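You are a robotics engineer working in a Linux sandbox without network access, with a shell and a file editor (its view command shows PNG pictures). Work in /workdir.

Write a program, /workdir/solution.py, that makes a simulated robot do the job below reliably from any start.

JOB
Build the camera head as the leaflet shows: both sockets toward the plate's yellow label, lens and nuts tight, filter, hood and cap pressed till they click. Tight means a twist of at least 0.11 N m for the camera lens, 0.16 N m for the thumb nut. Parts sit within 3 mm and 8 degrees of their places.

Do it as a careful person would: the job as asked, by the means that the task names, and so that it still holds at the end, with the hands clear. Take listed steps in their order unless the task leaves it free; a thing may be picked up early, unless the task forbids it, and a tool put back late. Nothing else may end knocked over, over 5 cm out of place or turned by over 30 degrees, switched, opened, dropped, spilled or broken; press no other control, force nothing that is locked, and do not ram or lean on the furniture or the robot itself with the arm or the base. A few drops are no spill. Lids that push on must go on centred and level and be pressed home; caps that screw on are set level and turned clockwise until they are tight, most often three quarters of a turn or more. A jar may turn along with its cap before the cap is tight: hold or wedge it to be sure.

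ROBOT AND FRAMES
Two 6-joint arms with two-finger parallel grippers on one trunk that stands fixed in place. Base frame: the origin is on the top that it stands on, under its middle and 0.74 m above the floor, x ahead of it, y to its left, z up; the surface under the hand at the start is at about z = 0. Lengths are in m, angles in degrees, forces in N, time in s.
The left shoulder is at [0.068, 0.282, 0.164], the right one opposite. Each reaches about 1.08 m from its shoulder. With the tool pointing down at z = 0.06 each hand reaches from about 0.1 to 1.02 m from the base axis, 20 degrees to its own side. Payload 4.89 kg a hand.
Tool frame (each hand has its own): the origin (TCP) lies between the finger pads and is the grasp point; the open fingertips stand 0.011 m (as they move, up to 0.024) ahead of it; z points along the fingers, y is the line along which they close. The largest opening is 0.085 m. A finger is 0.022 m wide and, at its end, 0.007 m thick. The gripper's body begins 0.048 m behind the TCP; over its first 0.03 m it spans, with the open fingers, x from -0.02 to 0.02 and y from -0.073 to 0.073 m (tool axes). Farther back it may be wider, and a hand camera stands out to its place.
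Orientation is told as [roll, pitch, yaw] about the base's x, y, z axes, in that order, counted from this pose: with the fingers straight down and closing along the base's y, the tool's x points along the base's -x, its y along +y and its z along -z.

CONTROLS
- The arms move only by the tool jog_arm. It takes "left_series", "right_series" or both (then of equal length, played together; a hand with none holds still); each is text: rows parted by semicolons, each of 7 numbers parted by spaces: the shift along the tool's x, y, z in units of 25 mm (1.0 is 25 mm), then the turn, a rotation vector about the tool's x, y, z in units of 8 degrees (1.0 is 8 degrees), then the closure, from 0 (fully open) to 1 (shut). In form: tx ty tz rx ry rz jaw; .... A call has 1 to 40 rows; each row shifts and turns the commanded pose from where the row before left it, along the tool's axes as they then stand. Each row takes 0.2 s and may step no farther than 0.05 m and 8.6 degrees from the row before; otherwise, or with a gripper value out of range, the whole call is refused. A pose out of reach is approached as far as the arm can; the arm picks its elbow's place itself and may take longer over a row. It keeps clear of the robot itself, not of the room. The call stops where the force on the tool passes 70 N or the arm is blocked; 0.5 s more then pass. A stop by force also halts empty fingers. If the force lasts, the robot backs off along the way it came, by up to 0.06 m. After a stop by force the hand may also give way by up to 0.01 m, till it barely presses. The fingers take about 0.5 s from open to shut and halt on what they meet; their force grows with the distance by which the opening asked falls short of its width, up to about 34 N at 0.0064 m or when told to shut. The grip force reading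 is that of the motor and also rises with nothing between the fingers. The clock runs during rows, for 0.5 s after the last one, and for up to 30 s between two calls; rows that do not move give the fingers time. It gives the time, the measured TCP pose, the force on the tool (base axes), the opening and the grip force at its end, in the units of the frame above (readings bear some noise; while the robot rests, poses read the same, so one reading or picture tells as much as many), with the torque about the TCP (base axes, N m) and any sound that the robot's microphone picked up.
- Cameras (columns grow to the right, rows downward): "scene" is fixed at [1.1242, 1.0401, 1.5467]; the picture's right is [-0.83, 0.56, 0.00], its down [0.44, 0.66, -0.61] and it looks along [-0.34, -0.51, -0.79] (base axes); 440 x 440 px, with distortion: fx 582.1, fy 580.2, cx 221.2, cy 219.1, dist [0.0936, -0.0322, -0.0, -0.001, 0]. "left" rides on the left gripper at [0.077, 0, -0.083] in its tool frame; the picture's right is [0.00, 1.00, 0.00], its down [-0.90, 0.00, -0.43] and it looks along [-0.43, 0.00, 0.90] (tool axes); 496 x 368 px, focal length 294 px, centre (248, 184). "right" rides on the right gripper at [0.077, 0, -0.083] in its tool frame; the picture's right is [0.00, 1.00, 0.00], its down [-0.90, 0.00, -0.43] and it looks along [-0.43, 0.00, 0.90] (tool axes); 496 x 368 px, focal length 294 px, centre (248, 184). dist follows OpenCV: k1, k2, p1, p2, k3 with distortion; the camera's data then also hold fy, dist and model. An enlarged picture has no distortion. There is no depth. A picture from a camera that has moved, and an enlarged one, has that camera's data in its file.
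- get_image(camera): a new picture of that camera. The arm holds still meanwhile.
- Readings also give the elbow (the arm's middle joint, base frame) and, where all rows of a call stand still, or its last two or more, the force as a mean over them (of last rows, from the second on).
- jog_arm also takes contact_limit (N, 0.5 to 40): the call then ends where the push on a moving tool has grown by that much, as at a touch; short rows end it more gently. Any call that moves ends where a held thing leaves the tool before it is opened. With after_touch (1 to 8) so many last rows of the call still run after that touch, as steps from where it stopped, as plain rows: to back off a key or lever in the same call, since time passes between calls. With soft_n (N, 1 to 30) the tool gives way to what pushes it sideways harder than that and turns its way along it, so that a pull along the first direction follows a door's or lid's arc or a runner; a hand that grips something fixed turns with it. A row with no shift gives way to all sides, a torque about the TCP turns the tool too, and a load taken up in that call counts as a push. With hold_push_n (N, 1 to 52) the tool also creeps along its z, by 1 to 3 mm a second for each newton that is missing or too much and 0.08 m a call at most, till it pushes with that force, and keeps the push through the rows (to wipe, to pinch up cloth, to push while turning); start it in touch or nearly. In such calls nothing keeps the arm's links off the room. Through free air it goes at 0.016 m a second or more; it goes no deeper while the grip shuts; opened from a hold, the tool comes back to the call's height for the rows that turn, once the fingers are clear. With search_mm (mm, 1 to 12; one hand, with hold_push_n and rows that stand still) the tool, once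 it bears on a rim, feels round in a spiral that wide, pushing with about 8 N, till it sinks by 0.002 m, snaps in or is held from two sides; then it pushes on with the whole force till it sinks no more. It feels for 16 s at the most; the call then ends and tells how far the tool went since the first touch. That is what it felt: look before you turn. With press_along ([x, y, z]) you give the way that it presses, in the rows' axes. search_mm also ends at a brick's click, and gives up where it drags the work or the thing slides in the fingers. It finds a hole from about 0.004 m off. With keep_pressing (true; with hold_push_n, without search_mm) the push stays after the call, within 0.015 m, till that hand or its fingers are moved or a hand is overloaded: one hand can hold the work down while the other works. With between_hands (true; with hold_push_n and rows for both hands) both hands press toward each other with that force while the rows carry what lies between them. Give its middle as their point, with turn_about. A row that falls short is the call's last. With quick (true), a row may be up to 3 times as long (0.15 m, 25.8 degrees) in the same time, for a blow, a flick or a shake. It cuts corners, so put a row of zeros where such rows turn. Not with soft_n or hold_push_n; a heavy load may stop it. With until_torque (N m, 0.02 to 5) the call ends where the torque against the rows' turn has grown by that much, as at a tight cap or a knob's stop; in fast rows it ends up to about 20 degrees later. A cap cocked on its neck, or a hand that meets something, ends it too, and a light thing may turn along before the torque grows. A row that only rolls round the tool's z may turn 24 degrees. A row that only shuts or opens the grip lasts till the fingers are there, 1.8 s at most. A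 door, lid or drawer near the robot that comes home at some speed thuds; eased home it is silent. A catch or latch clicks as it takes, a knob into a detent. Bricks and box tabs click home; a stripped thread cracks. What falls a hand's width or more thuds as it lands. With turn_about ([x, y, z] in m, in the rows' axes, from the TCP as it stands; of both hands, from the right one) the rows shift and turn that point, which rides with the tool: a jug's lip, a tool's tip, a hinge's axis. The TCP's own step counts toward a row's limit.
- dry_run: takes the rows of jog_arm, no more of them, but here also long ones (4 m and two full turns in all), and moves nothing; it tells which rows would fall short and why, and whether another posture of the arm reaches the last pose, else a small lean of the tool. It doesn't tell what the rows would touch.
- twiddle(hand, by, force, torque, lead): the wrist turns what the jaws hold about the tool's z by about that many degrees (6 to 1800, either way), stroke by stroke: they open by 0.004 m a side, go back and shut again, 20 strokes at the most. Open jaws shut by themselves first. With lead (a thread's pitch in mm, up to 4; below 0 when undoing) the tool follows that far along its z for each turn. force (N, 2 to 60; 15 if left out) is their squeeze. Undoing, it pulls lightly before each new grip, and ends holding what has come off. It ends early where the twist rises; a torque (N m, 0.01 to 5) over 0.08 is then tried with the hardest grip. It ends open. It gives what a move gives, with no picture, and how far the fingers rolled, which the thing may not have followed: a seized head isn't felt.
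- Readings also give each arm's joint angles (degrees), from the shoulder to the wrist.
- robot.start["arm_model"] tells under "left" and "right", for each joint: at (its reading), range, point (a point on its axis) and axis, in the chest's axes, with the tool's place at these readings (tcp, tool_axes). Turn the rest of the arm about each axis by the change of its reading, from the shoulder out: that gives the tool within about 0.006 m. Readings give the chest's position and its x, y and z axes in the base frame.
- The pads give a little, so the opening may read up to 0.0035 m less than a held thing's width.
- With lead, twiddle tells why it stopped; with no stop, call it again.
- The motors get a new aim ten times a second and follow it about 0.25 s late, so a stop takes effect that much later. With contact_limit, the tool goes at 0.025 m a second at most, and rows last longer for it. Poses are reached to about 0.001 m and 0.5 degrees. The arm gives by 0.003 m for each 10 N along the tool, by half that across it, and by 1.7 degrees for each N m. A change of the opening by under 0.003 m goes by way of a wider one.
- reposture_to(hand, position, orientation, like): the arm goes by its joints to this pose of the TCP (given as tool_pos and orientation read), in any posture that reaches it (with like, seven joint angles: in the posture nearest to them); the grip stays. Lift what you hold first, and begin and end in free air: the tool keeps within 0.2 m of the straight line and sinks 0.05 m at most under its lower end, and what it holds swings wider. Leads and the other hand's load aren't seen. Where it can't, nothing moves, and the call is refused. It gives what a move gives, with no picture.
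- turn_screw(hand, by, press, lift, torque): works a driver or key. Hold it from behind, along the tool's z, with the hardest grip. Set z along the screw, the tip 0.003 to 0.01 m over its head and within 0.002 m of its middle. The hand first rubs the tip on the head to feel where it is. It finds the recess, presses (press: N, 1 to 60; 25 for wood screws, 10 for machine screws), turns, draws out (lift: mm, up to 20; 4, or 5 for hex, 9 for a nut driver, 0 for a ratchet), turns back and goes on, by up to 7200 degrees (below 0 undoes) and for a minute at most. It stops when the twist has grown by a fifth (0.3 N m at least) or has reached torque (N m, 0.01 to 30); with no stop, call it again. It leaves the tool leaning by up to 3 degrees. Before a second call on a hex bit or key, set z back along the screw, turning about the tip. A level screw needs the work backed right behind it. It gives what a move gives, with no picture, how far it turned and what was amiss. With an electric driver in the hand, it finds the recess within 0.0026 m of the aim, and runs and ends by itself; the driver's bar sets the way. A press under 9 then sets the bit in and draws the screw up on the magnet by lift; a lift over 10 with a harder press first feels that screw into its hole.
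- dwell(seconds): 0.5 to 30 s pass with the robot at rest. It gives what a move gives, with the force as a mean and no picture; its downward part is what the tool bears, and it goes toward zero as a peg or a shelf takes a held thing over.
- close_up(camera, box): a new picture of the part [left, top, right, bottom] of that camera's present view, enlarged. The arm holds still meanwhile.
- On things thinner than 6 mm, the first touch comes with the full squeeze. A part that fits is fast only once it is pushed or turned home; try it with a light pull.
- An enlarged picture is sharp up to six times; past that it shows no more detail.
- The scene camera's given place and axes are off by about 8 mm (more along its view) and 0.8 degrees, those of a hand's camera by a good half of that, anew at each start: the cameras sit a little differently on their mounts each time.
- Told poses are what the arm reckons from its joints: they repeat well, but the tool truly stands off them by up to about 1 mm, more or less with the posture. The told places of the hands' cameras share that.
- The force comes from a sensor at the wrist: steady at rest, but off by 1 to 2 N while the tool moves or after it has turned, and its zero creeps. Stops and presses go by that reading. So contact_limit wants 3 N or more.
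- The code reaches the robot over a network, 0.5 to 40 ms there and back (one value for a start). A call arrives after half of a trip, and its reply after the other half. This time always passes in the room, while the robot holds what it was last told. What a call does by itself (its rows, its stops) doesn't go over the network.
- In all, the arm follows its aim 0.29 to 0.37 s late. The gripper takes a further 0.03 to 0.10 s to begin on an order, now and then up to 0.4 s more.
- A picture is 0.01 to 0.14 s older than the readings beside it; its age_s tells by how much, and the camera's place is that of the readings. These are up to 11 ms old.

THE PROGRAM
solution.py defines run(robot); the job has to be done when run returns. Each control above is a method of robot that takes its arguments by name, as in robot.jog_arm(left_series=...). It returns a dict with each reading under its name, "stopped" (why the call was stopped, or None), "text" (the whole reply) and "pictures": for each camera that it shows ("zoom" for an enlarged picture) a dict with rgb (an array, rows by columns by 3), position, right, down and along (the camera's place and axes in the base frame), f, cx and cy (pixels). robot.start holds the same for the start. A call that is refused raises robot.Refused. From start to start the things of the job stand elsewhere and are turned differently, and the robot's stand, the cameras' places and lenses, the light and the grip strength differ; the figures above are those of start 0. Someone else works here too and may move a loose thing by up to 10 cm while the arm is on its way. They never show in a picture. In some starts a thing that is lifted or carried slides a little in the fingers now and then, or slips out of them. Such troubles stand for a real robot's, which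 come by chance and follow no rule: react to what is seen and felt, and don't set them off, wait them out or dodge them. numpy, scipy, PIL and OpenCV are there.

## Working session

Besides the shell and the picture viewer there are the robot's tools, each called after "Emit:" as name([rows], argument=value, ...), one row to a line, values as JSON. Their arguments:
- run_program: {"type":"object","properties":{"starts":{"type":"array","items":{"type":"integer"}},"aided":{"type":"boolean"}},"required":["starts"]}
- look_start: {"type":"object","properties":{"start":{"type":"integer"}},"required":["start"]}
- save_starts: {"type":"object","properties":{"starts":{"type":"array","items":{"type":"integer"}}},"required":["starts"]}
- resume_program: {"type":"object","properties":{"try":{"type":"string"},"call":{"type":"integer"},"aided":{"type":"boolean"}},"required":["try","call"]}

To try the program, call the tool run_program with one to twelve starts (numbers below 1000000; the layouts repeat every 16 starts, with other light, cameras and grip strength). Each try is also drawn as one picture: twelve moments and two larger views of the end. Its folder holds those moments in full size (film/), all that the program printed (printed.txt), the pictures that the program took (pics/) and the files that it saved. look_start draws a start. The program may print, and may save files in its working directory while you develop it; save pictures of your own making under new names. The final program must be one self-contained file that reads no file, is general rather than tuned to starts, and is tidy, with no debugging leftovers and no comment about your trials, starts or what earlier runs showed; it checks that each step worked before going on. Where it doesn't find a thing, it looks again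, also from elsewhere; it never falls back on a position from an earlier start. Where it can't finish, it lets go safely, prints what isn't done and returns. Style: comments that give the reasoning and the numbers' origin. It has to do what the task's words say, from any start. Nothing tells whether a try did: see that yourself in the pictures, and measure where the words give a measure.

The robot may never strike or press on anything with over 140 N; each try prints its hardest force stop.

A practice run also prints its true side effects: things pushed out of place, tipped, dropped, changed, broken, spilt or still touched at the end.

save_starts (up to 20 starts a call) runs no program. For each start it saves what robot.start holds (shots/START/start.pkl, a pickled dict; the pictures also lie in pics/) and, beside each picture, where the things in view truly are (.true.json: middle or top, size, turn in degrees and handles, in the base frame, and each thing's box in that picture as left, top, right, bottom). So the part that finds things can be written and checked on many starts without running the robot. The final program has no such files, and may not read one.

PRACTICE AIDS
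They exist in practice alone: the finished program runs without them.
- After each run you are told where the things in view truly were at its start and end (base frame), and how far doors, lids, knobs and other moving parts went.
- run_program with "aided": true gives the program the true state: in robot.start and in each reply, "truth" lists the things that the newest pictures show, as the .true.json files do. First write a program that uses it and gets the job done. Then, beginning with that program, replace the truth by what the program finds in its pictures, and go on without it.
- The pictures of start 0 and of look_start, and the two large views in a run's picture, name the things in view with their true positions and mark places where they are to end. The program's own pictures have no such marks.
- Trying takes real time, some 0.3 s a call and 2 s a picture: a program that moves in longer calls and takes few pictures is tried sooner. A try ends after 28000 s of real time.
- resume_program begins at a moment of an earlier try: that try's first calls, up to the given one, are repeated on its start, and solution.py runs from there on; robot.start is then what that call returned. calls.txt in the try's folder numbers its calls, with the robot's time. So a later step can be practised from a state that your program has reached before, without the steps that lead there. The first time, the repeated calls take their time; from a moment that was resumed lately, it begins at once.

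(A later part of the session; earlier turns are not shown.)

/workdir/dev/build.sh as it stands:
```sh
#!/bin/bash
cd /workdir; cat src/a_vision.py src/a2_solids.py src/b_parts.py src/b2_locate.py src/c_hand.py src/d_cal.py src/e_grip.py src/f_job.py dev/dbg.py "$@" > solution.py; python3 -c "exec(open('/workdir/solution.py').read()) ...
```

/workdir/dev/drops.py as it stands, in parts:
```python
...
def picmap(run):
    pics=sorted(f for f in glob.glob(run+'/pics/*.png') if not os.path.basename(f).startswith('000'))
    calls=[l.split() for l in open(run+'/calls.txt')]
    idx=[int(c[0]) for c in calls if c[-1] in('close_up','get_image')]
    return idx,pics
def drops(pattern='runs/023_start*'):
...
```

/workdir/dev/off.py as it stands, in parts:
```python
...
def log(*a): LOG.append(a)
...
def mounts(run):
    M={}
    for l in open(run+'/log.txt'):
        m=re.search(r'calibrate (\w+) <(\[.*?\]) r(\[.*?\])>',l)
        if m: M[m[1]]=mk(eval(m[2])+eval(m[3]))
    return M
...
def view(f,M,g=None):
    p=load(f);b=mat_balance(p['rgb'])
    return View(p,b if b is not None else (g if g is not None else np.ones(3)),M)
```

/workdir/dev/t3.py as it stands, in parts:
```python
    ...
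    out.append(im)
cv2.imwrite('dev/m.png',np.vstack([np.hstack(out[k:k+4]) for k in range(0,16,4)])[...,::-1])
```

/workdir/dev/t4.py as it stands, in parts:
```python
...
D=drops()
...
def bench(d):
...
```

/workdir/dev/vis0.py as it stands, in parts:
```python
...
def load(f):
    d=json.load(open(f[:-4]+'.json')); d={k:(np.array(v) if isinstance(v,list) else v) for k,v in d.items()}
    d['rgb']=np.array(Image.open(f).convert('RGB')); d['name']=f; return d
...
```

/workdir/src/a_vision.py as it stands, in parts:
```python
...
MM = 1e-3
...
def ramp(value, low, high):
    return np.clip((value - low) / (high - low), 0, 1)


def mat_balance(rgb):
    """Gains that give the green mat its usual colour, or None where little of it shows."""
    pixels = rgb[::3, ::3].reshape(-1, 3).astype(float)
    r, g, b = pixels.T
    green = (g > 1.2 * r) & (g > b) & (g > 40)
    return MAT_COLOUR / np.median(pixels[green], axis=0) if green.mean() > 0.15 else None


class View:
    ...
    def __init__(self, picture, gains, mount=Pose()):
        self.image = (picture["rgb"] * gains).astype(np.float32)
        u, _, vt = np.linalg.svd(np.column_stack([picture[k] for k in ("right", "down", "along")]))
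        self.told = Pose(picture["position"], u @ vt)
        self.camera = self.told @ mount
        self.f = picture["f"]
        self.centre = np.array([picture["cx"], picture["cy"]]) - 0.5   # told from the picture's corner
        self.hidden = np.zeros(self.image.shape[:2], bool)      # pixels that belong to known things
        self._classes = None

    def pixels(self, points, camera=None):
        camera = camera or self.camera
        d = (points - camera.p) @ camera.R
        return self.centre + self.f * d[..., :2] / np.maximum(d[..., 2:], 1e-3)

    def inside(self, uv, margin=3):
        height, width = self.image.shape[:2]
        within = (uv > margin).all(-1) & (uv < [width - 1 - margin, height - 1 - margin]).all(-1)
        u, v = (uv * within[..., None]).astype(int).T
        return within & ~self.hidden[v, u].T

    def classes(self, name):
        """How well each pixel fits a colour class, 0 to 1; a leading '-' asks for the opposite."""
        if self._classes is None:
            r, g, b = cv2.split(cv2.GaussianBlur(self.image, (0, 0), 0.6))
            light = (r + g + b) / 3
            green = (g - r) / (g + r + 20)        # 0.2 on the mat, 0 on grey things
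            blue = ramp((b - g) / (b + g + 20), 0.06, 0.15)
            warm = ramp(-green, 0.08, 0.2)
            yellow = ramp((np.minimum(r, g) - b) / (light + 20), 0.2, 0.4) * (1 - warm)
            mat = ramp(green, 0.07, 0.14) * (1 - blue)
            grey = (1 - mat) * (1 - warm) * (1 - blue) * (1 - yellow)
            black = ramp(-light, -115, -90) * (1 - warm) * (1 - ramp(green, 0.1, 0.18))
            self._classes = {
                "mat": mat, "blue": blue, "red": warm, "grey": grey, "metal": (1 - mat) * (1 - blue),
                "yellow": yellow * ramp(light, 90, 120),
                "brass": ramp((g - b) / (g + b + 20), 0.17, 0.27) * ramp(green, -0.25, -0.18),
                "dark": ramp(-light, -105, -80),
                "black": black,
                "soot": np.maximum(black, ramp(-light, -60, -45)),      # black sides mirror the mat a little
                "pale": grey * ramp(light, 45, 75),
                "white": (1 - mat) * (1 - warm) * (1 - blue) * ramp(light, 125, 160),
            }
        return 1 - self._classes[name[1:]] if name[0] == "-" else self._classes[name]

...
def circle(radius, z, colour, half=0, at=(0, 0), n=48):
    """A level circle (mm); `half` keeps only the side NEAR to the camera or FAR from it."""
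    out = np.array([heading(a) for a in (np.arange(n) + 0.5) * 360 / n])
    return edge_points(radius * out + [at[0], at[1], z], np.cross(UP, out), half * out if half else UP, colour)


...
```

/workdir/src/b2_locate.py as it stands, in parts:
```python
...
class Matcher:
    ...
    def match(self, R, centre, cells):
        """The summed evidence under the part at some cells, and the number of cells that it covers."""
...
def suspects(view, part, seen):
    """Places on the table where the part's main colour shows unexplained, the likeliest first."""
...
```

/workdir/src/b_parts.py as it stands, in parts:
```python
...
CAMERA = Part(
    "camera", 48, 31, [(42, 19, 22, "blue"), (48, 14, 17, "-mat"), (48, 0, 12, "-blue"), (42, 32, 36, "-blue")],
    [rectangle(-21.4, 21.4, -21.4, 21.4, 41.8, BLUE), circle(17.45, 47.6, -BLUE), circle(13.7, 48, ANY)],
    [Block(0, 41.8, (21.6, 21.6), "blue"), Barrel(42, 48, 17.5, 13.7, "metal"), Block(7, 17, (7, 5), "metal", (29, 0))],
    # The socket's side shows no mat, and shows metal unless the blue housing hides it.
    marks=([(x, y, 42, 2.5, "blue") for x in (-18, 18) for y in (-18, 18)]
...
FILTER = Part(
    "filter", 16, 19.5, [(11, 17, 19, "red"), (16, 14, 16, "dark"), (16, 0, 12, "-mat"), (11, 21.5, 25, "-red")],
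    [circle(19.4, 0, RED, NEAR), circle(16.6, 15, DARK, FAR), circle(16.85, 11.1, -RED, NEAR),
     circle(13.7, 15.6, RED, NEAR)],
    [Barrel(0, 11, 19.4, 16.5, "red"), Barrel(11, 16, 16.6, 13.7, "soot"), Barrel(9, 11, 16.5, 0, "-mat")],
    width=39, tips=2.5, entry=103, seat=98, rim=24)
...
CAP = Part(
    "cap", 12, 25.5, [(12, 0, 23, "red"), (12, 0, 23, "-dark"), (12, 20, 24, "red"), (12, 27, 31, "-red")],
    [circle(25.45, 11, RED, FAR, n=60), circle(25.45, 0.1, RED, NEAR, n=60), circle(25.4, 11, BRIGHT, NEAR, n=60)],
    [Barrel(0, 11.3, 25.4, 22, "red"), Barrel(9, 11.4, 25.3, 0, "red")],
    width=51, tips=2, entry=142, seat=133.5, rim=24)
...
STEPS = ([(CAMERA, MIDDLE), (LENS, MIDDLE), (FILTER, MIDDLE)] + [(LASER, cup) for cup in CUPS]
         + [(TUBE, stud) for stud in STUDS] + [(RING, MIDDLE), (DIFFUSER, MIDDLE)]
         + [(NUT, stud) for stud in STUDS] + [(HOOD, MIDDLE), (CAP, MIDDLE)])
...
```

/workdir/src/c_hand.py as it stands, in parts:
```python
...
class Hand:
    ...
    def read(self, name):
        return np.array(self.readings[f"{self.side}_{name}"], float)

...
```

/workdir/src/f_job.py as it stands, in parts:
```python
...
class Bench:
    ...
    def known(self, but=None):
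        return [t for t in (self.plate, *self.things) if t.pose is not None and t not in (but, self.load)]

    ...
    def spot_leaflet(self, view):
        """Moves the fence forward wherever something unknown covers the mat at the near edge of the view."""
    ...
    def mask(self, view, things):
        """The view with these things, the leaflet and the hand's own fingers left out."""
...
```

```bash
cd /workdir && sed -n 340,640p src/f_job.py; cat dev/t4.py dev/drops.py dev/off.py dev/x9.py
```

```text
        bare = np.maximum(view.sample("mat", around), (np.abs(uv - view.centre) < view.centre).all(-1) & ~view.inside(uv))
        free = (np.linalg.norm(spots[:, None, :2] / MM - posts[:, :2], axis=2) - posts[:, 2]).min(1) - part.size / 2
        merit = np.minimum(free, 110) - 50 * np.linalg.norm(spots - near, axis=1) - 500 * (1 - bare.mean(1))
        for spot in spots[np.argsort(-merit)[:8]]:
            poses = [upright(spot, yaw) @ Pose(-rest(part.middle) * [1, 1, 0]) @ rest @ grip for yaw in range(0, 360, 15)]
            # With the wrist a quarter turn round, the next grip is in its range from either side.
            for pose in sorted(poses, key=lambda pose: abs(abs(hand.wrist(pose)) - 70)):
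                if hand.reaches(pose, 150) and gaps(hand, pose, part.width + GAP, posts).min() > 10:
                    return pose

    def put_down(self, goal):
        """Sets the load on the mat by touch, with the tool at about this pose."""
        hand = self.carrier
        self.travel(hand, goal.shifted(0.03 * UP))
        hand.move(goal.shifted(-0.008 * UP), step=0.002, contact_limit=TOUCH - 1)
        self.let_go()
        self.rise(hand)

    def unload(self):
        """Sets the load down as it hangs."""
        hand, part = self.carrier, self.load.part
        R = (hand.pose @ self.held).R
        rest = Pose(-UP * (cloud(part, 3)[0] @ R[2]).min(), R)
        room = self.room(hand, part, rest, self.held.inv(), hand.pose.p)
        if room is None:
            raise Setback(f"there is no room to set the {part.name} down")
        self.put_down(room)


# ---------------------------------------------------------------- the job

PITCH = 1.0               # mm a turn, of both threads
TRIES = 6                 # for each step


class Job(Bench):
    def seats(self, part, spot):
        """The poses in which a part may sit: any turn if it is round, else as its symmetry allows."""
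        return [self.plate.pose @ upright(spot + part.seat * MM * UP, yaw)
                for yaw in np.arange(0, 360, part.period if part.marks else 5)]

    def ease(self, hand, pose, part, posts):
        """How good a tool pose is: room round the hand counts most, then the shorter turn of the wrist."""
        if not hand.reaches(pose):
            return -np.inf
        return -crowding(gaps(hand, pose, part.width + GAP, posts)) - abs(hand.wrist(pose) - hand.wrist(hand.pose)) / 200

    def posts_round(self, spot):
        """The posts but for those on a seat's own axis, which pass between the fingers."""
        posts = self.posts()
        return posts[np.linalg.norm(posts[:, :2] - self.plate.pose(spot)[:2] / MM, axis=1) > 5]

    def fetch(self, thing, spot):
        """Takes an upright thing in the grip that suits both where it stands and where it goes."""
        part = thing.part
        hand = self.use(self.nearer(thing.pose.p))
        if hand is not self.surveyor:       # the two arms' frames differ by up to 1 mm, more than some seats allow
            self.view_plate(hand)
        opening, posts = part.width + GAP, self.posts(but=thing)

        def merit(grip):
            ease = self.ease(hand, thing.pose @ grip, part, posts)
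            if part.marks:      # its turn in the fingers decides how the hand must stand over the plate
                ease += max(self.ease(hand, seat @ grip, part, self.posts_round(spot)) for seat in self.seats(part, spot))
            return ease

        grip, known = max(grips(part), key=merit), thing.pose
        log("fetch", part.name, thing.pose, "yaw", tool_yaw(thing.pose @ grip), "merit", merit(grip), "clear", gaps(hand, thing.pose @ grip, opening, posts).min())
        self.travel(hand, (known @ grip).shifted(0.06 * UP), jaw=closure(opening))
        thing.lose(known.p)
        pose, quality = sight(hand.look_at(part, known), part, known.p, 0.01, known.yaw if part.by_wall else None)
        log("sight", pose, quality)
        if quality < SURE - 0.1:
            raise Setback(f"the {part.name} is not where it was")
        if part.marks and abs(wrap(pose.yaw - known.yaw)) > 45:
            thing.pose = pose
            raise Setback(f"the {part.name} is turned otherwise than it seemed from afar")
        goal = pose @ grip if part.marks else upright(pose.p, known.yaw) @ grip
        hand.move(goal.shifted((part.height - part.tips + 12) * MM * UP), step=0.02)
        if hand.move(goal, step=0.004, contact_limit=TOUCH):
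            raise Setback(f"the fingers met something over the {part.name}")
        hand.still(2, jaw=SHUT)
        pose, share = settle(hand.look_at(part, pose), part, pose)
        log("gripped", pose, share)
        if abs(hand.opening - part.width) > 3 or share < 0.25:
            hand.still(jaw=closure(opening))
            raise Setback(f"the {part.name} did not come between the fingers")
        self.load, self.held, self.carrier = thing, hand.pose.inv() @ pose, hand
        return hand

    def look_at_load(self):
        self.check_load()
        held = measure_hold(self.carrier, self.load.part, self.held)
        if held is None:
            raise Setback(f"the {self.load.part.name} lies askew in the fingers")
        self.held = held

    def foot(self):
        """The height of the load's foot, in mm."""
        return (self.carrier.pose @ self.held).p[2] / MM

    def insert(self, hand, spot):
        """Brings the load onto its seat, or onto the start of its thread or catch. Returns the seat."""
        part, posts = self.load.part, self.posts_round(spot)

        def merit(seat):
            pose = seat @ self.held.inv()
            if part.torque:     # the first stroke must be long enough to catch the thread
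                return -abs(hand.wrist(pose) - (WRIST_END - 15))
            return self.ease(hand, pose, part, posts)

        seat = max(self.seats(part, spot), key=merit)
        log("insert", part.name, seat, "yaw", tool_yaw(seat @ self.held.inv()), "merit", merit(seat), "clear", gaps(hand, seat @ self.held.inv(), part.width + GAP, posts).min())

        def over(foot, aside=MIDDLE):
            return (seat @ self.held.inv()).shifted((foot - part.seat) * MM * UP + aside)

        self.travel(hand, over(max(131, part.entry) + 20))
        self.watch_plate(hand)
        hand.move(over(part.entry + 18), step=0.02)
        # Should it land on the rim, it tries the aim once more and then six places 1.2 mm round it.
        for aside in [MIDDLE, MIDDLE] + [1.2 * MM * heading(a) for a in (0, 180, 60, 240, 120, 300)]:
            self.look_at_load()
            hand.mend_aim()
            hand.move(over(part.entry + 5, aside), step=0.004)
            if self.lower(hand, over, aside):
                return seat
            hand.move(over(part.entry + 12), step=0.006)
        self.surveyor = None
        raise Setback(f"the {part.name} does not go onto its seat")

    def lower(self, hand, over, aside):
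        """Lowers the load by touch; tells whether it went in."""
        part = self.load.part
        hand.heard = ""
        past_rim = max(part.seat - 2, part.entry - 8)
        stopped = hand.move(over(past_rim, aside), step=0.002, contact_limit=TOUCH)
        self.check_load()
        log("lower", self.foot())
        if part.torque:
            self.look_at_load()
            return bool(stopped) and self.foot() < part.entry + 2
        if part.rim:
            if "snap" not in hand.heard:
                hand.move(over(part.seat - 4, aside), step=0.002, contact_limit=9)
            self.check_load()
            log("pressed", self.foot(), hand.heard)
            return "snap" in hand.heard or self.foot() < min(part.entry - 3, part.seat + 4.5)
        # Once past the rim the seat guides it; the hand yields to a sideways push by the arm's 0.15 mm a newton.
        for _ in range(4):
            if stopped:
                if self.foot() > part.seat + 1.5:
                    self.look_at_load()
                if self.foot() < part.seat + 1.5:
                    return True
                if self.foot() > part.entry - 2:
                    return False
                aside = aside + 0.15 * MM * hand.read("ft_force") * [1, 1, 0]
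            if self.foot() > part.seat + 12:
                stopped = hand.move(over(part.seat + 6, aside), step=0.005, contact_limit=TOUCH + 2)
                if stopped:
                    continue
            stopped = hand.move(over(part.seat - 2, aside), step=0.002, contact_limit=TOUCH + 2) or "at the end"
            self.check_load()
            log("lowered", self.foot())
        return self.foot() < part.seat + 3

    def start_thread(self, hand, seat):
        """Catches the thread with one long stroke round the part's own axis, pressing about 2 N."""
        start, axis = hand.aim.shifted(hand.offset), Pose(seat.p)
        stroke = hand.wrist(start) + WRIST_END - 10
        hand.move(*[(axis @ upright(MIDDLE, -a) @ axis.inv() @ start).shifted(-(0.6 + PITCH * a / 360) * MM * UP)
                    for a in np.linspace(0, stroke, int(stroke / 7.8) + 2)[1:]])
        self.check_load()

    def tighten(self, hand, part, foot):
        """Lets twiddle run a part down whose foot is at a point on its thread, and pull it tight."""
        goal = tool(foot + (part.tips + tip_ahead(part.width)) * MM * UP, tool_yaw(hand.pose))
        if hand.move(goal, step=0.004, contact_limit=2 * TOUCH):
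            raise Setback(f"the fingers met something over the {part.name}")
        for _ in range(3):
            # A third more than asked allows for the sensor.
            stopped = hand.call("twiddle", hand=hand.side, by=1200, force=20, torque=1.33 * part.torque, lead=PITCH)["stopped"]
            hand.jaw, hand.aim = closure(hand.opening), hand.reading
            if stopped:
                break
        if "torque asked" not in (stopped or ""):
            raise Setback(f"the {part.name} did not come tight: {stopped}")

    def press(self, hand, part, seat):
        """Presses on the part's rim with both fingertips until it clicks, or is felt to be home already."""
        pose = tool(seat.p + (part.height + tip_ahead(part.rim)) * MM * UP, tool_yaw(hand.pose))
        hand.move(pose.shifted(0.02 * UP), step=0.02)
        hand.still(jaw=closure(part.rim))
        hand.move(pose.shifted(0.008 * UP), step=0.006)
        for force in (12, 25, 38):
            hand.move(pose.shifted(-(1 + 0.3 * force) * MM * UP), step=0.002, contact_limit=force)
            log("press", force, (hand.pose.p - pose.p) / MM, hand.heard)
            if "snap" in hand.heard:
                return
        if hand.pose.p[2] - pose.p[2] > 1.2 * MM:
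            raise Setback(f"the {part.name} did not click")

    def sitting(self, hand, part, spot):
        """Looks whether a part sits on its seat's axis, at whatever height: its pose, or None."""
        self.view_plate(hand)
        seat = self.seats(part, spot)[0]
        view = hand.look_at(part, seat)
        poses = [seat.shifted(z * MM * UP) for z in span(-3, 20, 0.5)]
        guess = poses[scan(view, part.outline, poses, 0.5).argmax()]
        pose, share = fit_pose([view], part.outline, guess, (0.4, 0.4, 2, 0.3, 0.3, 2 if part.marks else 0.01), (1, 0.5, 0.4))
        if part is CAMERA:      # its outline is square; only the socket tells its turn
            pose = upright(pose.p, search_yaw(view, part.marks, pose.p))
        log("sitting", part.name, (pose.p - seat.p) / MM, wrap(pose.yaw - seat.yaw), share)
        return pose if share > 0.4 and np.linalg.norm((pose.p - seat.p)[:2]) < 2.5 * MM else None

    def fit(self, thing, spot):
        """One try at a step; it takes the thing up from wherever the last try left it."""
        part, hand, pose = thing.part, self.surveyor or self.right, None
        if thing.pose is None and thing.seen is not None and np.linalg.norm((thing.seen - self.plate.pose(spot))[:2]) < 0.06:
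            pose = self.sitting(hand, part, spot)
        if pose is None:
            if thing.pose is None:
                self.stand_up(thing)
            hand = self.fetch(thing, spot)
            pose = self.insert(hand, spot)
            if part.torque:
                self.start_thread(hand, pose)
                pose = pose.shifted((min(self.foot(), part.entry - 1) - part.seat) * MM * UP)
            self.let_go()
        elif part.torque or part.rim:
            grip = max(grips(part), key=lambda grip: self.ease(hand, pose @ grip, part, self.posts_round(spot)))
            self.travel(hand, (pose @ grip).shifted(0.04 * UP), jaw=closure(part.width + GAP))
            hand.heard = ""
        if part.torque:
            self.tighten(hand, part, pose.p)
        if part.rim and "snap" not in hand.heard:
            self.press(hand, part, self.seats(part, spot)[0])
        self.rise(hand)
        pose = self.sitting(hand, part, spot)
        seat = self.seats(part, spot)[0]
        if pose is None:
            raise Setback(f"the {part.name} is not on its seat")
        if abs(pose.p[2] - seat.p[2]) > 2.5 * MM or part.marks and abs(wrap(pose.yaw - seat.yaw)) > 20:
            thing.pose = None if part.torque or part.rim else pose      # a loose part is lifted and set anew
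            raise Setback(f"the {part.name} does not sit right")
        thing.pose, thing.fitted = seat, True

    def clear_hands(self):
        """Sets down what is held and takes both hands away; a slip on the way only empties the hand sooner."""
        for _ in range(3):
            try:
                if self.load:
                    self.unload()
                for hand in sorted((self.left, self.right), key=lambda hand: hand.pose.p[2]):
                    self.park(hand)
                return
            except Setback as setback:
                print(f"While clearing the hands, {setback}.")

    def build(self):
        self.prepare()
        for number, (thing, (_, spot)) in enumerate(zip(self.things, STEPS), 1):
            for _ in range(TRIES):
                try:
                    self.fit(thing, spot)
                    break
                except Setback as setback:
                    log("SETBACK", setback)
                    print(f"Step {number}: {setback}.")
                    self.clear_hands()
            else:
                raise Setback(f"step {number} failed {TRIES} times")


def run(robot):
    job = Job(robot)
    try:
        job.build()
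        print("The camera head is built.")
    except Setback as setback:
        print(f"Gave up: {setback}. Not fitted: {', '.join(t.part.name for t in job.things if not t.fitted)}.")
    job.clear_hands()
exec(open('dev/drops.py').read().split("if __name__")[0])
exec(open('src/d_cal.py').read()+open('src/f_job.py').read())
import pickle
from types import SimpleNamespace as NS
cv2.setNumThreads(1)
D=drops()
st=pickle.load(open(sorted(glob.glob('shots/*/start.pkl'))[0],'rb'))
class Stop(Exception): pass
def bench(d):
    b=Job(NS(start=st)); M=mounts(d['run'])
    idx,pics=picmap(d['run'])
    for t in d['ev']['T']:
        if t['name'] not in NM or t.get('tilt',0)>3 or (t['name']==d['c']['name'] and np.linalg.norm(np.subtract(t['centre'],d['c']['centre']))<.011): continue
        po=foot(t);p=NM[t['name']]
        if p is PLATE: b.plate.pose=po; continue
        po.p[2]=t['centre'][2]-p.height/2*MM
        [x for x in b.things if x.part is p and x.pose is None][0].pose=po
    b.rack=[(400,y,3.5,0,32) for y in(-225,-170,-115)]+[(400,y,20,0,8) for y in range(-236,-103,11)]
    return b,M
def case(i):
    d=D[i];b,M=bench(d);part=d['part'];c=np.array(d['c']['centre'])
    if b.plate.pose is None: return f"{i} noplate"
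    w=view(d['ev']['wide'],M[d['ev']['side']]);b.spot_leaflet(w)
    b.left.overview=b.right.overview=w
    S=suspects(b.mask(view(d['ev']['wide'],M[d['ev']['side']]),b.known()),part,np.array(d['ev']['at']))
    e=[round(np.linalg.norm((s-c)[:2])/MM) for s in S]
    s=f"{i} {part.name[:4]} {d['c'].get('tilt',0)} susp {e}"
    if len(sys.argv)>1 and sys.argv[1]=='s': return s if not e or e[0]>25 else None
    g=mat_balance(load(d['ev']['wide'])['rgb'])
    po,q=locate([b.mask(view(f,M[d['side']],g),b.known()) for f in d['files']],part,c*[1,1,0]+.015*UP)
    s+=f" got {po.tilt:.0f} q {q:.2f} err {np.linalg.norm(po(part.middle)-c)/MM:.0f}"
    def stop(*a,**k): raise Stop
    b.travel=stop;t=time.time()
    try: b.regrip(Thing(part),po)
    except Stop: a=LOG[-1]; s+=f" plan {a[2]:.0f} lean {a[5]:.0f} {a[6]:.0f} -> {a[9]:.0f} at {a[11].round()[:2]}"
    except Setback as x: s+=" NOPLAN"
    return s+f" t {time.time()-t:.1f}"
from multiprocessing import Pool
sel=range(len(D)) if sys.argv[1]=='s' else [int(a) for a in sys.argv[1:]] if sys.argv[1]!='a' else [i for i,d in enumerate(D) if d['c'].get('tilt',0)>3]
for r in Pool(2).map(case,sel,1):
    if r: print(r)
exec(open('dev/off.py').read())
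def picmap(run):
    pics=sorted(f for f in glob.glob(run+'/pics/*.png') if not os.path.basename(f).startswith('000'))
    calls=[l.split() for l in open(run+'/calls.txt')]
    idx=[int(c[0]) for c in calls if c[-1] in('close_up','get_image')]
    return idx,pics
def drops(pattern='runs/023_start*'):
    out=[]
    for run in sorted(glob.glob(pattern)):
        idx,pics=picmap(run);ev=None
        for l in open(run+'/log.txt'):
            k=re.match(r'\[(\d+) \S+\] (SHOT|EVENT) (.*)',l)
            if not k: continue
            d=json.loads(k[3]);i=idx.index(int(k[1]))
            if k[2]=='EVENT': ev=dict(d,wide=pics[i])
            elif d['n']: out.append(dict(d,run=run,files=pics[i-d['n']+1:i+1],ev=ev,part=STEPS[d['k']][0]))
    return out
if __name__=='__main__':
    D=drops()
    for i,d in enumerate(D): print(i,d['part'].name[:4],d['c'].get('tilt',0),d['n'],end=' | ')
    run='runs/023_start201';idx,pics=picmap(run)
    n=int(re.search(r'\[(\d+) \S+\] GRIPPER',open(run+'/log.txt').read())[1]);print(pics[idx.index(n)])
import sys,json,glob,time,re,os;sys.path.insert(0,'dev')
exec(''.join(open('src/%s.py'%n).read() for n in ('a_vision','a2_solids','b_parts','b2_locate','c_hand','e_grip')))
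LOG=[]
def log(*a): LOG.append(a)
from vis0 import load,sheet
def mk(c): return Pose().nudged(np.array(c)*[MM,MM,MM,.017453,.017453,.017453])
NM={'head plate':PLATE,'inspection camera':CAMERA,'camera lens':LENS,'lens filter':FILTER,'lens hood':HOOD,'lens cap':CAP,'spacer tube':TUBE,'line laser':LASER,'thumb nut':NUT,'ring light':RING,'diffuser ring':DIFFUSER}
def mounts(run):
    M={}
    for l in open(run+'/log.txt'):
        m=re.search(r'calibrate (\w+) <(\[.*?\]) r(\[.*?\])>',l)
        if m: M[m[1]]=mk(eval(m[2])+eval(m[3]))
    return M
def foot(t):
    p=NM[t['name']];y=t['yaw']-90;c=np.array([*t['centre'][:2],p.stand*MM])
    if p is CAMERA: c-=7*MM*heading(y)
    if p is DIFFUSER: c+=9.7*MM*heading(y)
    return upright(c,y)
def draw(v,pose,o,sc=2):
    im=cv2.resize(np.clip(v.image,0,255).astype(np.uint8),None,fx=sc,fy=sc,interpolation=cv2.INTER_AREA if sc<1 else cv2.INTER_CUBIC)
    if pose is None: return im
    o=o[((v.camera.p-pose(o[:,:3]))*(o[:,6:9]@pose.R.T)).sum(1)>0]
    for u,w in (v.pixels(pose(o[:,:3]))+.5)*sc-.5:
        if 0<=u<im.shape[1]-1 and 0<=w<im.shape[0]-1: cv2.circle(im,(int(round(u*8)),int(round(w*8))),7,(255,0,255),-1,cv2.LINE_AA,3)
    return im
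def view(f,M,g=None):
    p=load(f);b=mat_balance(p['rgb'])
    return View(p,b if b is not None else (g if g is not None else np.ones(3)),M)

import json,pickle
NM={'head plate':PLATE,'inspection camera':CAMERA,'camera lens':LENS,'lens filter':FILTER,'lens hood':HOOD,'lens cap':CAP,'spacer tube':TUBE,'line laser':LASER,'thumb nut':NUT,'ring light':RING,'diffuser ring':DIFFUSER}
def truth():
    T=_state["truth"]
    T=T["things"] if isinstance(T,dict) and "things" in T else T
    if isinstance(T,dict): T=sum((v if isinstance(v,list) else v.get("things",[]) for v in T.values()),[])
    return T
def run(robot):
    job = Job(robot); job.prepare()
    rng=np.random.default_rng(int(job.plate.pose.p[0]*1e7)%100000)
    # side view of the left gripper
    job.travel(job.left, tool([0.55,0.05,0.2],0), jaw=0.6); job.right.look(np.array([0.52,0.05,0.28]),330); log("GRIPPER", job.left.pose)
    landed={}
    for k in rng.permutation(15):
        thing,(part,spot)=job.things[k],STEPS[k]
        if thing.pose is None: print("unseen",part.name); continue
        hand = job.surveyor = job.left if thing.pose.p[1] > job.plate.pose.p[1] else job.right
        try:
            job.fetch(thing, spot)
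        except Setback as e:
            print(k,e); job.load=None; continue
        try:
            here=hand.pose; top=here.shifted(UP*(0.151+job.held.p[2]-here.p[2]))
            way=(job.plate.pose(spot)-thing.pose.p)*[1,1,0]; u=rng.uniform(0,.8)**1.5
            tip=turn(heading(rng.uniform(0,360))*np.radians(rng.uniform(0,25)))
            a=Pose(top.p+way*u,tip@top.R); b=a.shifted(way/np.linalg.norm(way)*.059)
            rows=hand.rows(here,top,.03,1)+hand.rows(top,a,.03,1)
            rows[-1][6]=0
            hand.jog(rows+hand.rows(a,b,.03,0))
        except Setback as e: print(k,e)
        job.load=job.held=job.carrier=None; thing.pose=None
        hand.still(8,jaw=0); at=hand.pose.p
        job.park(hand); hand.look(); T=truth()
        known=[t.pose.p for t in job.things if t.pose is not None and t.part is part]
        c=[t for t in T if NM.get(t["name"]) is part and all(np.linalg.norm(np.array(t["centre"][:2])-p[:2])>.012 for p in known)]
        log("EVENT", json.dumps(dict(k=int(k),side=hand.side,at=at.tolist(),T=T,c=c)))
        print(part.name,[(t["centre"],t.get("tilt",0)) for t in c],end="; ")
        if c:
            p=np.array(c[0]["centre"])
            if 0.3<p[0]<0.72 and p[2]>0:
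                hand=job.use(job.left if p[1]>job.plate.pose.p[1] else job.right)
                n=len(job.views_round(hand,p*[1,1,0]+0.012*UP+rng.normal(0,.004,3),np.hypot(2*part.radius,part.height)+55))
                log("SHOT", json.dumps(dict(k=int(k),side=hand.side,n=n,c=c[0],T=truth())))
            thing.pose=upright(p*[1,1,0])
```

```bash
cd /workdir && export OMP_NUM_THREADS=1 OPENBLAS_NUM_THREADS=1 && cat > dev/t5.py <<'E'
src=open('dev/t4.py').read().split("from multiprocessing")[0]
exec(src)
ims=[]
for i in map(int,sys.argv[1:]):
    d=D[i];b,M=bench(d);part=d['part'];c=np.array(d['c']['centre'])
    w=view(d['ev']['wide'],M[d['ev']['side']]);b.spot_leaflet(w)
    v=b.mask(view(d['ev']['wide'],M[d['ev']['side']]),b.known())
    S=suspects(v,part,np.array(d['ev']['at']))
    im=np.clip(v.image,0,255).astype(np.uint8).copy()
    im[v.hidden]=im[v.hidden]//2+np.array([100,0,100],np.uint8)
    u=v.pixels(c);cv2.circle(im,(int(u[0]),int(u[1])),14,(255,255,0),1)
    for s in S:
        u=v.pixels(s);cv2.drawMarker(im,(int(u[0]),int(u[1])),(255,255,255))
    cv2.putText(im,f"{i} {part.name}",(5,15),0,.5,(255,255,255))
    print(i,part.name,c,d['c'].get('tilt'),(b.fence/MM).round())
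    ims.append(im)
while len(ims)%3: ims.append(ims[0]*0)
from PIL import Image
Image.fromarray(np.vstack([np.hstack([cv2.resize(a,(496,368)) for a in ims[k:k+3]]) for k in range(0,len(ims),3)])).save('dev/m.png')
E
python3 dev/t5.py 19 45 47 63 50 105 66 67 72
```

```text
19 camera [ 0.501 -0.047  0.024] 0 [280. 280. 280. 280. 335. 340. 340. 340. 340. 340. 340. 280. 280. 280.
 280. 280. 280. 280. 280.]
45 cap [ 0.613 -0.048  0.006] 0 [290. 300. 305. 315. 320. 330. 335. 345. 350. 350. 350. 280. 280. 280.
 280. 280. 280. 280. 280.]
47 camera [ 0.546 -0.107  0.022] 90 [290. 300. 305. 315. 320. 330. 335. 345. 350. 350. 350. 280. 280. 280.
 280. 280. 280. 280. 280.]
63 camera [0.497 0.007 0.029] 90 [280. 280. 340. 340. 340. 355. 360. 360. 360. 345. 345. 280. 280. 280.
 280. 280. 280. 280. 280.]
50 nut [0.594 0.248 0.013] 90 [280. 280. 280. 280. 280. 280. 335. 345. 350. 350. 350. 320. 280. 280.
 280. 280. 280. 280. 280.]
105 nut [0.63  0.437 0.007] 180 [280. 280. 280. 280. 280. 280. 280. 280. 280. 280. 280. 280. 280. 280.
 280. 280. 280. 280. 280.]
66 spacer [ 0.366 -0.03   0.008] 90 [280. 280. 340. 340. 345. 360. 365. 365. 365. 350. 350. 280. 280. 280.
 280. 280. 280. 280. 280.]
67 spacer [ 0.373 -0.149  0.014] 99 [280. 280. 340. 340. 345. 360. 365. 365. 365. 350. 350. 280. 280. 280.
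 280. 280. 280. 280. 280.]
72 nut [0.587 0.149 0.014] 116 [280. 280. 280. 280. 280. 280. 280. 320. 320. 320. 320. 320. 320. 320.
 280. 280. 280. 280. 280.]
```

View /workdir/dev/m.png

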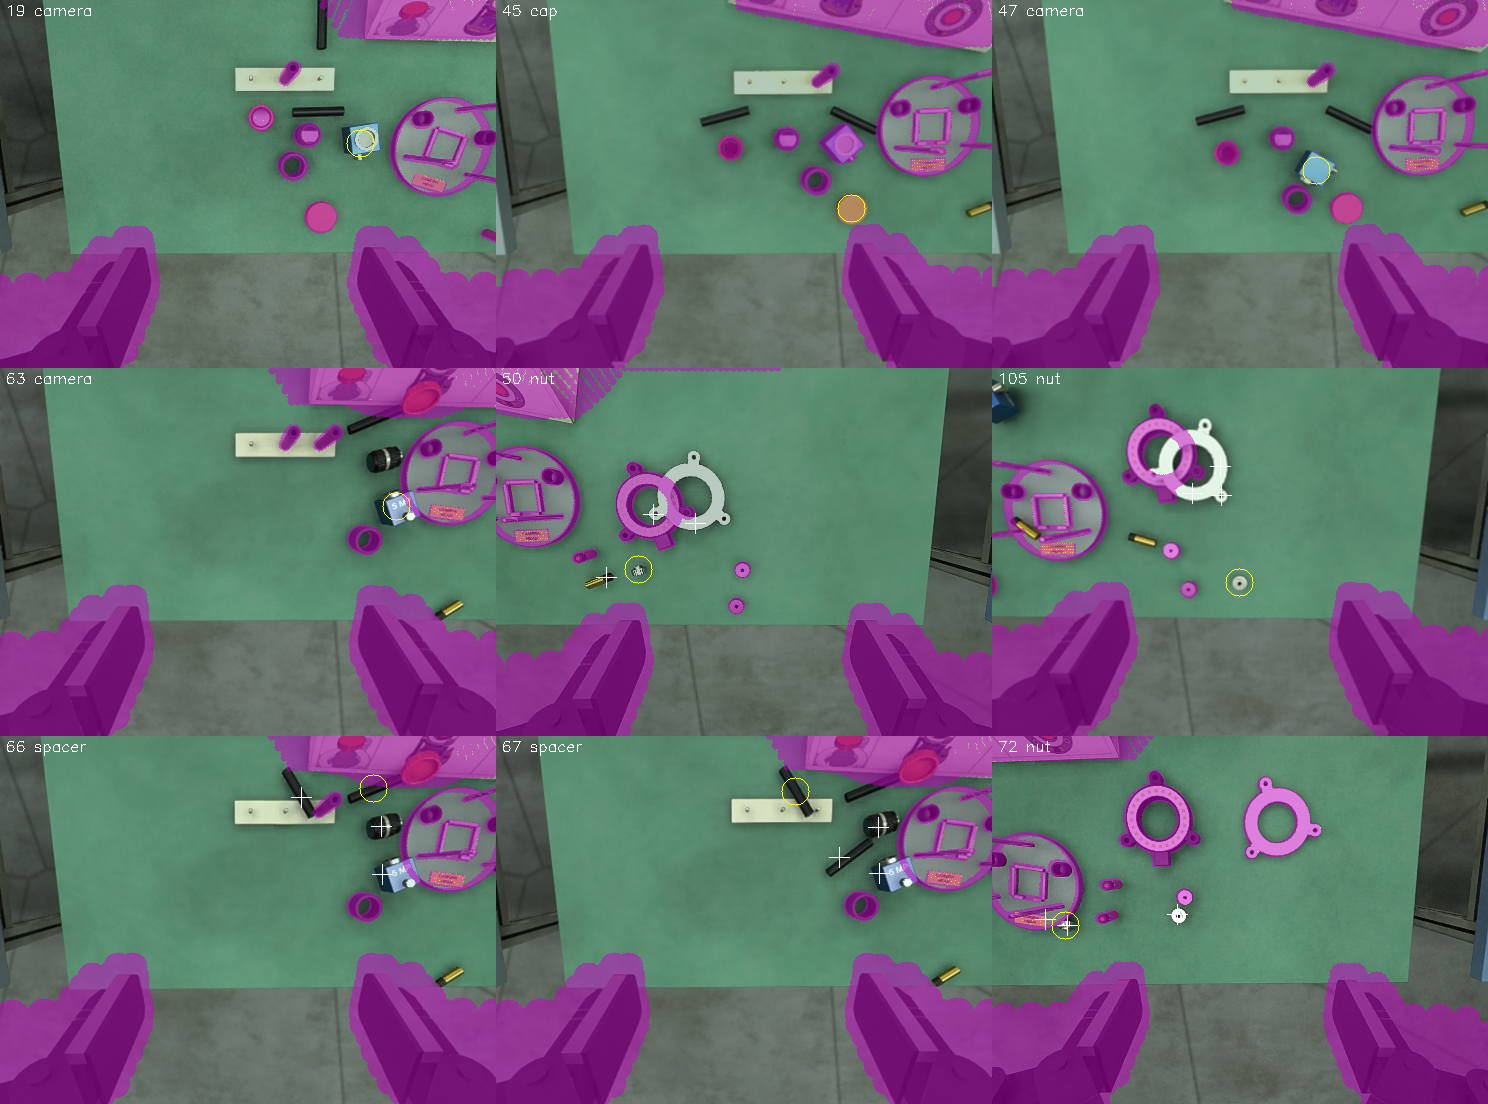

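```bash
cd /workdir && export OMP_NUM_THREADS=1 OPENBLAS_NUM_THREADS=1 && cat > dev/t6.py <<'E'
src=open('dev/t4.py').read().split("from multiprocessing")[0]
exec(src)
for i,d in enumerate(D):
    if d['part'] not in (CAMERA,CAP,FILTER): continue
    M=mounts(d['run']);part=d['part'];c=np.array(d['c']['centre'])
    v=view(d['ev']['wide'],M[d['ev']['side']])
    u=v.pixels(c).astype(int)
    if not v.inside(u[None].astype(float))[0]: continue
    sl=np.s_[u[1]-8:u[1]+9,u[0]-8:u[0]+9]
    print(i,part.name,np.median(v.image[sl].reshape(-1,3),0).round(),v.classes(part.solids[0].colour)[sl].mean().round(2),end=' | ')
E
python3 dev/t6.py
```

```text
1 filter [62. 28. 28.] 0.94 | 4 cap [227. 134.  85.] 1.0 | 9 camera [ 86. 147. 231.] 1.0 | 14 filter [174. 176. 163.] 0.12 | 19 camera [175. 195. 188.] 0.05 | 20 cap [202. 139.  93.] 0.78 | 28 camera [ 72. 109. 164.] 0.77 | 33 cap [240. 126.  75.] 1.0 | 39 filter [173. 174. 165.] 0.21 | 45 cap [180. 138.  92.] 0.36 | 46 filter [66. 43. 41.] 0.87 | 47 camera [122. 180. 202.] 0.02 | 57 cap [219. 121.  79.] 1.0 | 63 camera [157. 183. 214.] 0.18 | 70 filter [95. 44. 35.] 0.86 | 76 cap [256. 137.  80.] 1.0 | 92 filter [70. 40. 39.] 0.87 | 93 camera [ 62. 107. 176.] 1.0 | 101 cap [252. 131.  73.] 1.0 | 104 camera [ 47.  84. 142.] 1.0 | 
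```

```bash
cd /workdir && ls runs | tr '\n' ' ' | tail -c 900; echo; grep -h -m3 "" runs/023_start203/log.txt | cut -c1-150; for p in camera cap filter lens laser nut hood spacer ring diffuser; do echo -n "$p: "; grep -h -E "(spot|seen|survey|found) $p" runs/02[0-3]_start*/log.txt | awk '{print $NF}' | sort -n | head -8 | tr '\n' ' '; echo; done; grep -h -i "camera" runs/023_start203/log.txt | cut -c1-140 | head -5
```

```text
002_start1 003_start0 004_start14 005_start14 006_start14 007_start14 008_start14 009_start14 010_start14 011_start14 012_start0 012_start12 012_start3 012_start5 012_start6 012_start9 013_start5 014_start0 014_start12 014_start6 014_start9 015_start2 015_start5 016_start5 017_start5 018_start5 019_start0 019_start2 020_start0 020_start3 020_start6 020_start9 021_start3 022_start101 022_start102 022_start103 022_start104 022_start105 022_start106 022_start107 022_start108 022_start109 022_start110 022_start111 022_start112 023_start201 023_start202 023_start203 023_start204 023_start205 023_start206 023_start207 023_start208 
    (1 2.3) l jog p=[541.3, 429.6, 398.7] o=[-0.1, 16.1, -0.1] F=[0.3, -1.4, -0.3] w=85.1  
    (2 4.6) r jog p=[540.3, -229.8, 399.5] o=[0.1, 15.8, -0.1] F=[0.7, 0.3, 0.7] w=85.1  
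[4 4.6] spot plate 0.87 <[479.1, 97.7, -0.0] r[-0.0, -0.0, -24.6]> 0.66
camera: 0.81 0.82 0.82 0.82 0.83 0.85 0.86 0.88 
cap: 0.79 0.83 0.85 0.90 0.90 0.91 0.91 0.92 
filter: 0.69 0.71 0.73 0.75 0.78 0.79 0.82 0.82 
lens: 0.69 0.69 0.70 0.71 0.71 0.71 0.72 0.72 
laser: 0.16 0.21 0.22 0.23 0.24 0.26 0.26 0.26 
nut: 0.20 0.22 0.23 0.24 0.24 0.25 0.26 0.27 
hood: 0.80 0.85 0.86 0.86 0.86 0.86 0.86 0.86 
spacer: 0.26 0.29 0.31 0.31 0.32 0.33 0.35 0.37 
ring: 0.88 0.90 0.91 0.92 0.92 0.92 0.92 0.92 
diffuser: 0.92 0.93 0.93 0.93 0.93 0.93 0.93 0.93 
[26 45.5] spot camera 0.96 <[470.4, -83.1, -0.0] r[-0.0, 0.0, 19.1]> 0.96
[52 59.2] fetch camera <[470.4, -83.1, -0.0] r[-0.0, 0.0, 19.1]> yaw 19.14 clear 8.37
[62 77.3] EVENT {"k": 0, "side": "right", "at": [0.4757619269814136, 0.033487804697636486, 0.19565961280186475], "T": [{"name": "head plate"
[68 89.3] SHOT {"k": 0, "side": "right", "n": 3, "c": {"name": "inspection camera", "centre": [0.399, 0.019, 0.029], "size": [0.044, 0.058, 
[78 106.8] EVENT {"k": 6, "side": "right", "at": [0.4073328339513472, -0.09300269095660293, 0.23726117745210715], "T": [{"name": "head plate
```

```bash
cd /workdir && for p in camera cap filter hood ring diffuser lens; do echo -n "$p: "; grep -h -E "spot $p" runs/02[0-3]_start*/log.txt | awk '{print $5}' | sort -n | head -6 | tr '\n' ' '; echo; done; grep -l unseen runs/02*/printed.txt; export OMP_NUM_THREADS=1 OPENBLAS_NUM_THREADS=1; cat > dev/t6.py <<'E'
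src=open('dev/t4.py').read().split("from multiprocessing")[0]
exec(src)
for i in (19,20,45,47,63):
    d=D[i]
    M=mounts(d['run']);part=d['part'];c=np.array(d['c']['centre'])
    p=load(d['ev']['wide']);g=mat_balance(p['rgb'])
    v=view(d['ev']['wide'],M[d['ev']['side']])
    u=v.pixels(c).astype(int)
    sl=np.s_[u[1]-8:u[1]+9,u[0]-8:u[0]+9]
    print(i,d['run'],part.name,np.median(p['rgb'][sl].reshape(-1,3),0).round(),g.round(2))
E
python3 dev/t6.py
```

```text
camera: 0.58 0.60 0.66 0.85 0.86 0.86 
cap: 0.75 0.77 0.79 0.80 0.96 0.97 
filter: 0.74 0.80 0.82 0.83 0.84 0.85 
hood: 0.87 0.87 0.88 0.89 0.90 0.90 
ring: light light light light light light 
diffuser: 0.94 0.94 0.94 0.95 0.95 0.95 
lens: 0.86 0.86 0.88 0.88 0.89 0.89 
runs/023_start203/printed.txt
19 runs/023_start202 camera [233. 232. 231.] [0.75 0.84 0.81]
20 runs/023_start202 cap [255. 157. 108.] [0.79 0.88 0.86]
45 runs/023_start204 cap [255. 175. 121.] [0.7  0.79 0.76]
47 runs/023_start204 camera [166. 218. 255.] [0.73 0.83 0.79]
63 runs/023_start205 camera [164. 175. 208.] [0.96 1.05 1.03]
```

```bash
cd /workdir && python3 - <<'E'
s=open('src/a_vision.py').read()
s=s.replace('''        self.image = (picture["rgb"] * gains).astype(np.float32)
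''','''        self.raw, self.image = picture["rgb"].astype(np.float32), (picture["rgb"] * gains).astype(np.float32)
''')
s=s.replace('''            r, g, b = cv2.split(cv2.GaussianBlur(self.image, (0, 0), 0.6))
''','''            # In bright light a coloured face clips in its main channel; that is made good by a quarter.
            clipped = ramp(self.raw, 240, 255) * ramp(-self.raw.min(2, keepdims=True), -215, -185)
            r, g, b = cv2.split(cv2.GaussianBlur(self.image * (1 + clipped / 4), (0, 0), 0.6))
''')
open('src/a_vision.py','w').write(s)
E
grep -o "unseen [a-z ]*" runs/023_start203/printed.txt; grep -h "spot" runs/023_start203/log.txt | cut -c1-110; export OMP_NUM_THREADS=1 OPENBLAS_NUM_THREADS=1; time python3 dev/t4.py s
```

```text
unseen spacer
unseen laser
[4 4.6] spot plate 0.87 <[479.1, 97.7, -0.0] r[-0.0, -0.0, -24.6]> 0.66
[26 45.5] spot camera 0.96 <[470.4, -83.1, -0.0] r[-0.0, 0.0, 19.1]> 0.96
[27 45.5] spot cap 1.00 <[593.8, -143.2, -0.0] r[0.0, -0.0, 0.0]> 0.93
[28 45.5] spot hood 0.91 <[636.8, -230.9, -0.0] r[-0.0, -0.0, 0.0]> 0.86
[29 45.5] spot filter 0.95 <[487.1, -213.2, 0.0] r[-0.0, -0.0, -0.0]> 0.92
[30 45.5] spot lens 0.92 <[507.7, -151.0, -0.0] r[-0.0, 0.0, 0.0]> 0.73
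[31 45.5] spot spacer 0.88 <[399.5, -115.1, 8.0] r[-0.0, 0.0, 0.0]> 0.90
[32 45.5] spot spacer 0.85 <[644.0, -71.7, 8.0] r[-0.0, 0.0, 0.0]> 0.29
[33 45.5] spot spacer 0.84 <[339.6, 20.2, 8.0] r[-0.0, 0.0, -0.0]> 0.35
[34 45.5] spot spacer 0.84 <[399.6, -225.0, 8.0] r[-0.0, -0.0, 0.0]> 0.93
[35 45.5] spot laser 0.77 <[312.0, 83.3, 0.0] r[0.0, -0.0, 0.0]> 0.26
[36 45.5] spot laser 0.63 <[306.2, 84.2, -0.0] r[0.0, -0.0, -0.0]> 0.27
[37 45.5] spot nut 0.78 <[679.6, -429.6, -0.0] r[0.0, -0.0, 0.0]> 0.34
[38 45.5] spot nut 0.77 <[679.3, -39.3, -0.0] r[-0.0, -0.0, 0.0]> 0.30
[39 45.5] spot nut 0.75 <[347.4, 145.8, -0.0] r[0.0, 0.0, -0.0]> 0.37
[40 45.5] spot nut 0.73 <[385.4, -94.6, 0.0] r[-0.0, 0.0, -0.0]> 0.38
[42 45.5] spot ring light 0.68 <[413.0, 309.3, -0.0] r[0.0, -0.0, 5.1]> 0.92
[43 45.5] spot diffuser 0.96 <[490.8, 480.0, -0.0] r[-0.0, 0.0, 3.4]> 0.93
[44 45.5] spot spacer 0.88 <[347.0, 140.0, 8.0] r[-0.0, -0.0, -0.0]> 0.31
[45 45.5] spot spacer 0.86 <[576.2, 260.8, 8.0] r[-0.0, 0.0, -0.0]> 0.32
[46 45.5] spot laser 0.94 <[583.6, 243.6, 0.0] r[0.0, 0.0, 0.0]> 0.84
[47 45.5] spot nut 1.00 <[645.5, 415.7, -0.0] r[0.0, 0.0, 0.0]> 0.95
[48 45.5] spot nut 1.00 <[612.8, 294.0, 0.0] r[-0.0, -0.0, -0.0]> 0.96
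[49 45.5] spot nut 0.98 <[551.5, 292.1, 0.0] r[-0.0, -0.0, -0.0]> 0.87
6 spac 90 susp [97, 99, 9]
8 nut 0 susp [157, 4, 176]
22 nut 42 susp [55, 108, 158]
23 ring 0 susp [40]
26 spac 90 susp [105, 11, 201]
30 diff 11 susp [270, 20, 378]
36 ring 0 susp [28, 263]
38 spac 0 susp [174, 16, 142]
48 lase 0 susp [49, 4]
49 spac 180 susp [181, 161, 3]
50 nut 90 susp [97, 126, 56]
51 lens 0 susp [97, 106, 3]
54 nut 0 susp [97, 1, 76]
59 spac 90 susp [72, 17, 352]
63 came 90 susp []
65 ring 0 susp [31]
66 spac 90 susp [60, 115, 136]
67 spac 99 susp [144, 190, 126]
71 nut 0 susp [31, 8, 191]
78 lens 180 susp [68, 74, 47]
79 ring 17 susp [26]
87 ring 0 susp [28]
88 lase 90 susp [69, 12]
89 spac 0 susp [137, 154, 10]
90 diff 0 susp [208, 8, 316]
99 ring 0 susp [28]
100 diff 13 susp [217, 22, 320]
103 spac 90 susp [140, 5, 250]
105 nut 180 susp [169, 197, 151]
107 lens 90 susp [65, 1, 197]
108 spac 90 susp [69, 27, 136]
real	0m24.582s
user	0m45.898s
sys	0m1.111s
```

```bash
cd /workdir && export OMP_NUM_THREADS=1 OPENBLAS_NUM_THREADS=1 && cat > dev/t7.py <<'E'
# first look: rank of the true parts among the candidates in the two overview pictures
exec(open('dev/drops.py').read().split("if __name__")[0])
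import itertools
for run in sorted(glob.glob('runs/02[023]_start*')):
    idx,pics=picmap(run);M=mounts(run)
    L=[l for l in open(run+'/log.txt') if re.match(r'\[\d+ \S+\] spot ',l) and 'plate' not in l]
    good=[]
    for l in L:
        m=re.match(r'\[(\d+) \S+\] spot ([a-z ]+) (\S+) <(\[.*?\]).*> (\S+)',l)
        if m and float(m[5])>.6: good.append((m[2],float(m[3])))
    from collections import Counter
    c=Counter(g[0] for g in good);need=Counter(p.name for p,_ in STEPS)
    print(run[5:],dict(need-c),[(n[:4],s) for n,s in good if s<.75])
E
python3 dev/t7.py; ls runs/023_start203/pics | head -30 | tr '\n' ' '
```

```text
020_start0 {} []
020_start3 {} [('ring', 0.72)]
020_start6 {} []
020_start9 {} [('ring', 0.72)]
022_start101 {} [('ring', 0.69)]
022_start102 {} [('came', 0.6)]
022_start103 {} []
022_start104 {} [('ring', 0.67)]
022_start105 {} []
022_start106 {} [('ring', 0.73)]
022_start107 {} []
022_start108 {} []
022_start109 {} [('filt', 0.74)]
022_start110 {} []
022_start111 {} []
022_start112 {} [('ring', 0.72)]
023_start201 {} [('ring', 0.68)]
023_start202 {} [('came', 0.58)]
023_start203 {'laser': 1, 'spacer': 1} [('ring', 0.68)]
023_start204 {} [('came', 0.66)]
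023_start205 {} [('ring', 0.7)]
023_start206 {} []
023_start207 {} []
023_start208 {} [('ring', 0.72)]
000_left.json 000_left.png 000_right.json 000_right.png 000_scene.json 000_scene.png 003_right.json 003_right.png 004_zoom.json 004_zoom.png 008_zoom.json 008_zoom.png 010_zoom.json 010_zoom.png 013_zoom.json 013_zoom.png 015_zoom.json 015_zoom.png 020_zoom.json 020_zoom.png 023_zoom.json 023_zoom.png 026_zoom.json 026_zoom.png 028_zoom.json 028_zoom.png 031_right.json 031_right.png 032_zoom.json 032_zoom.png 
```

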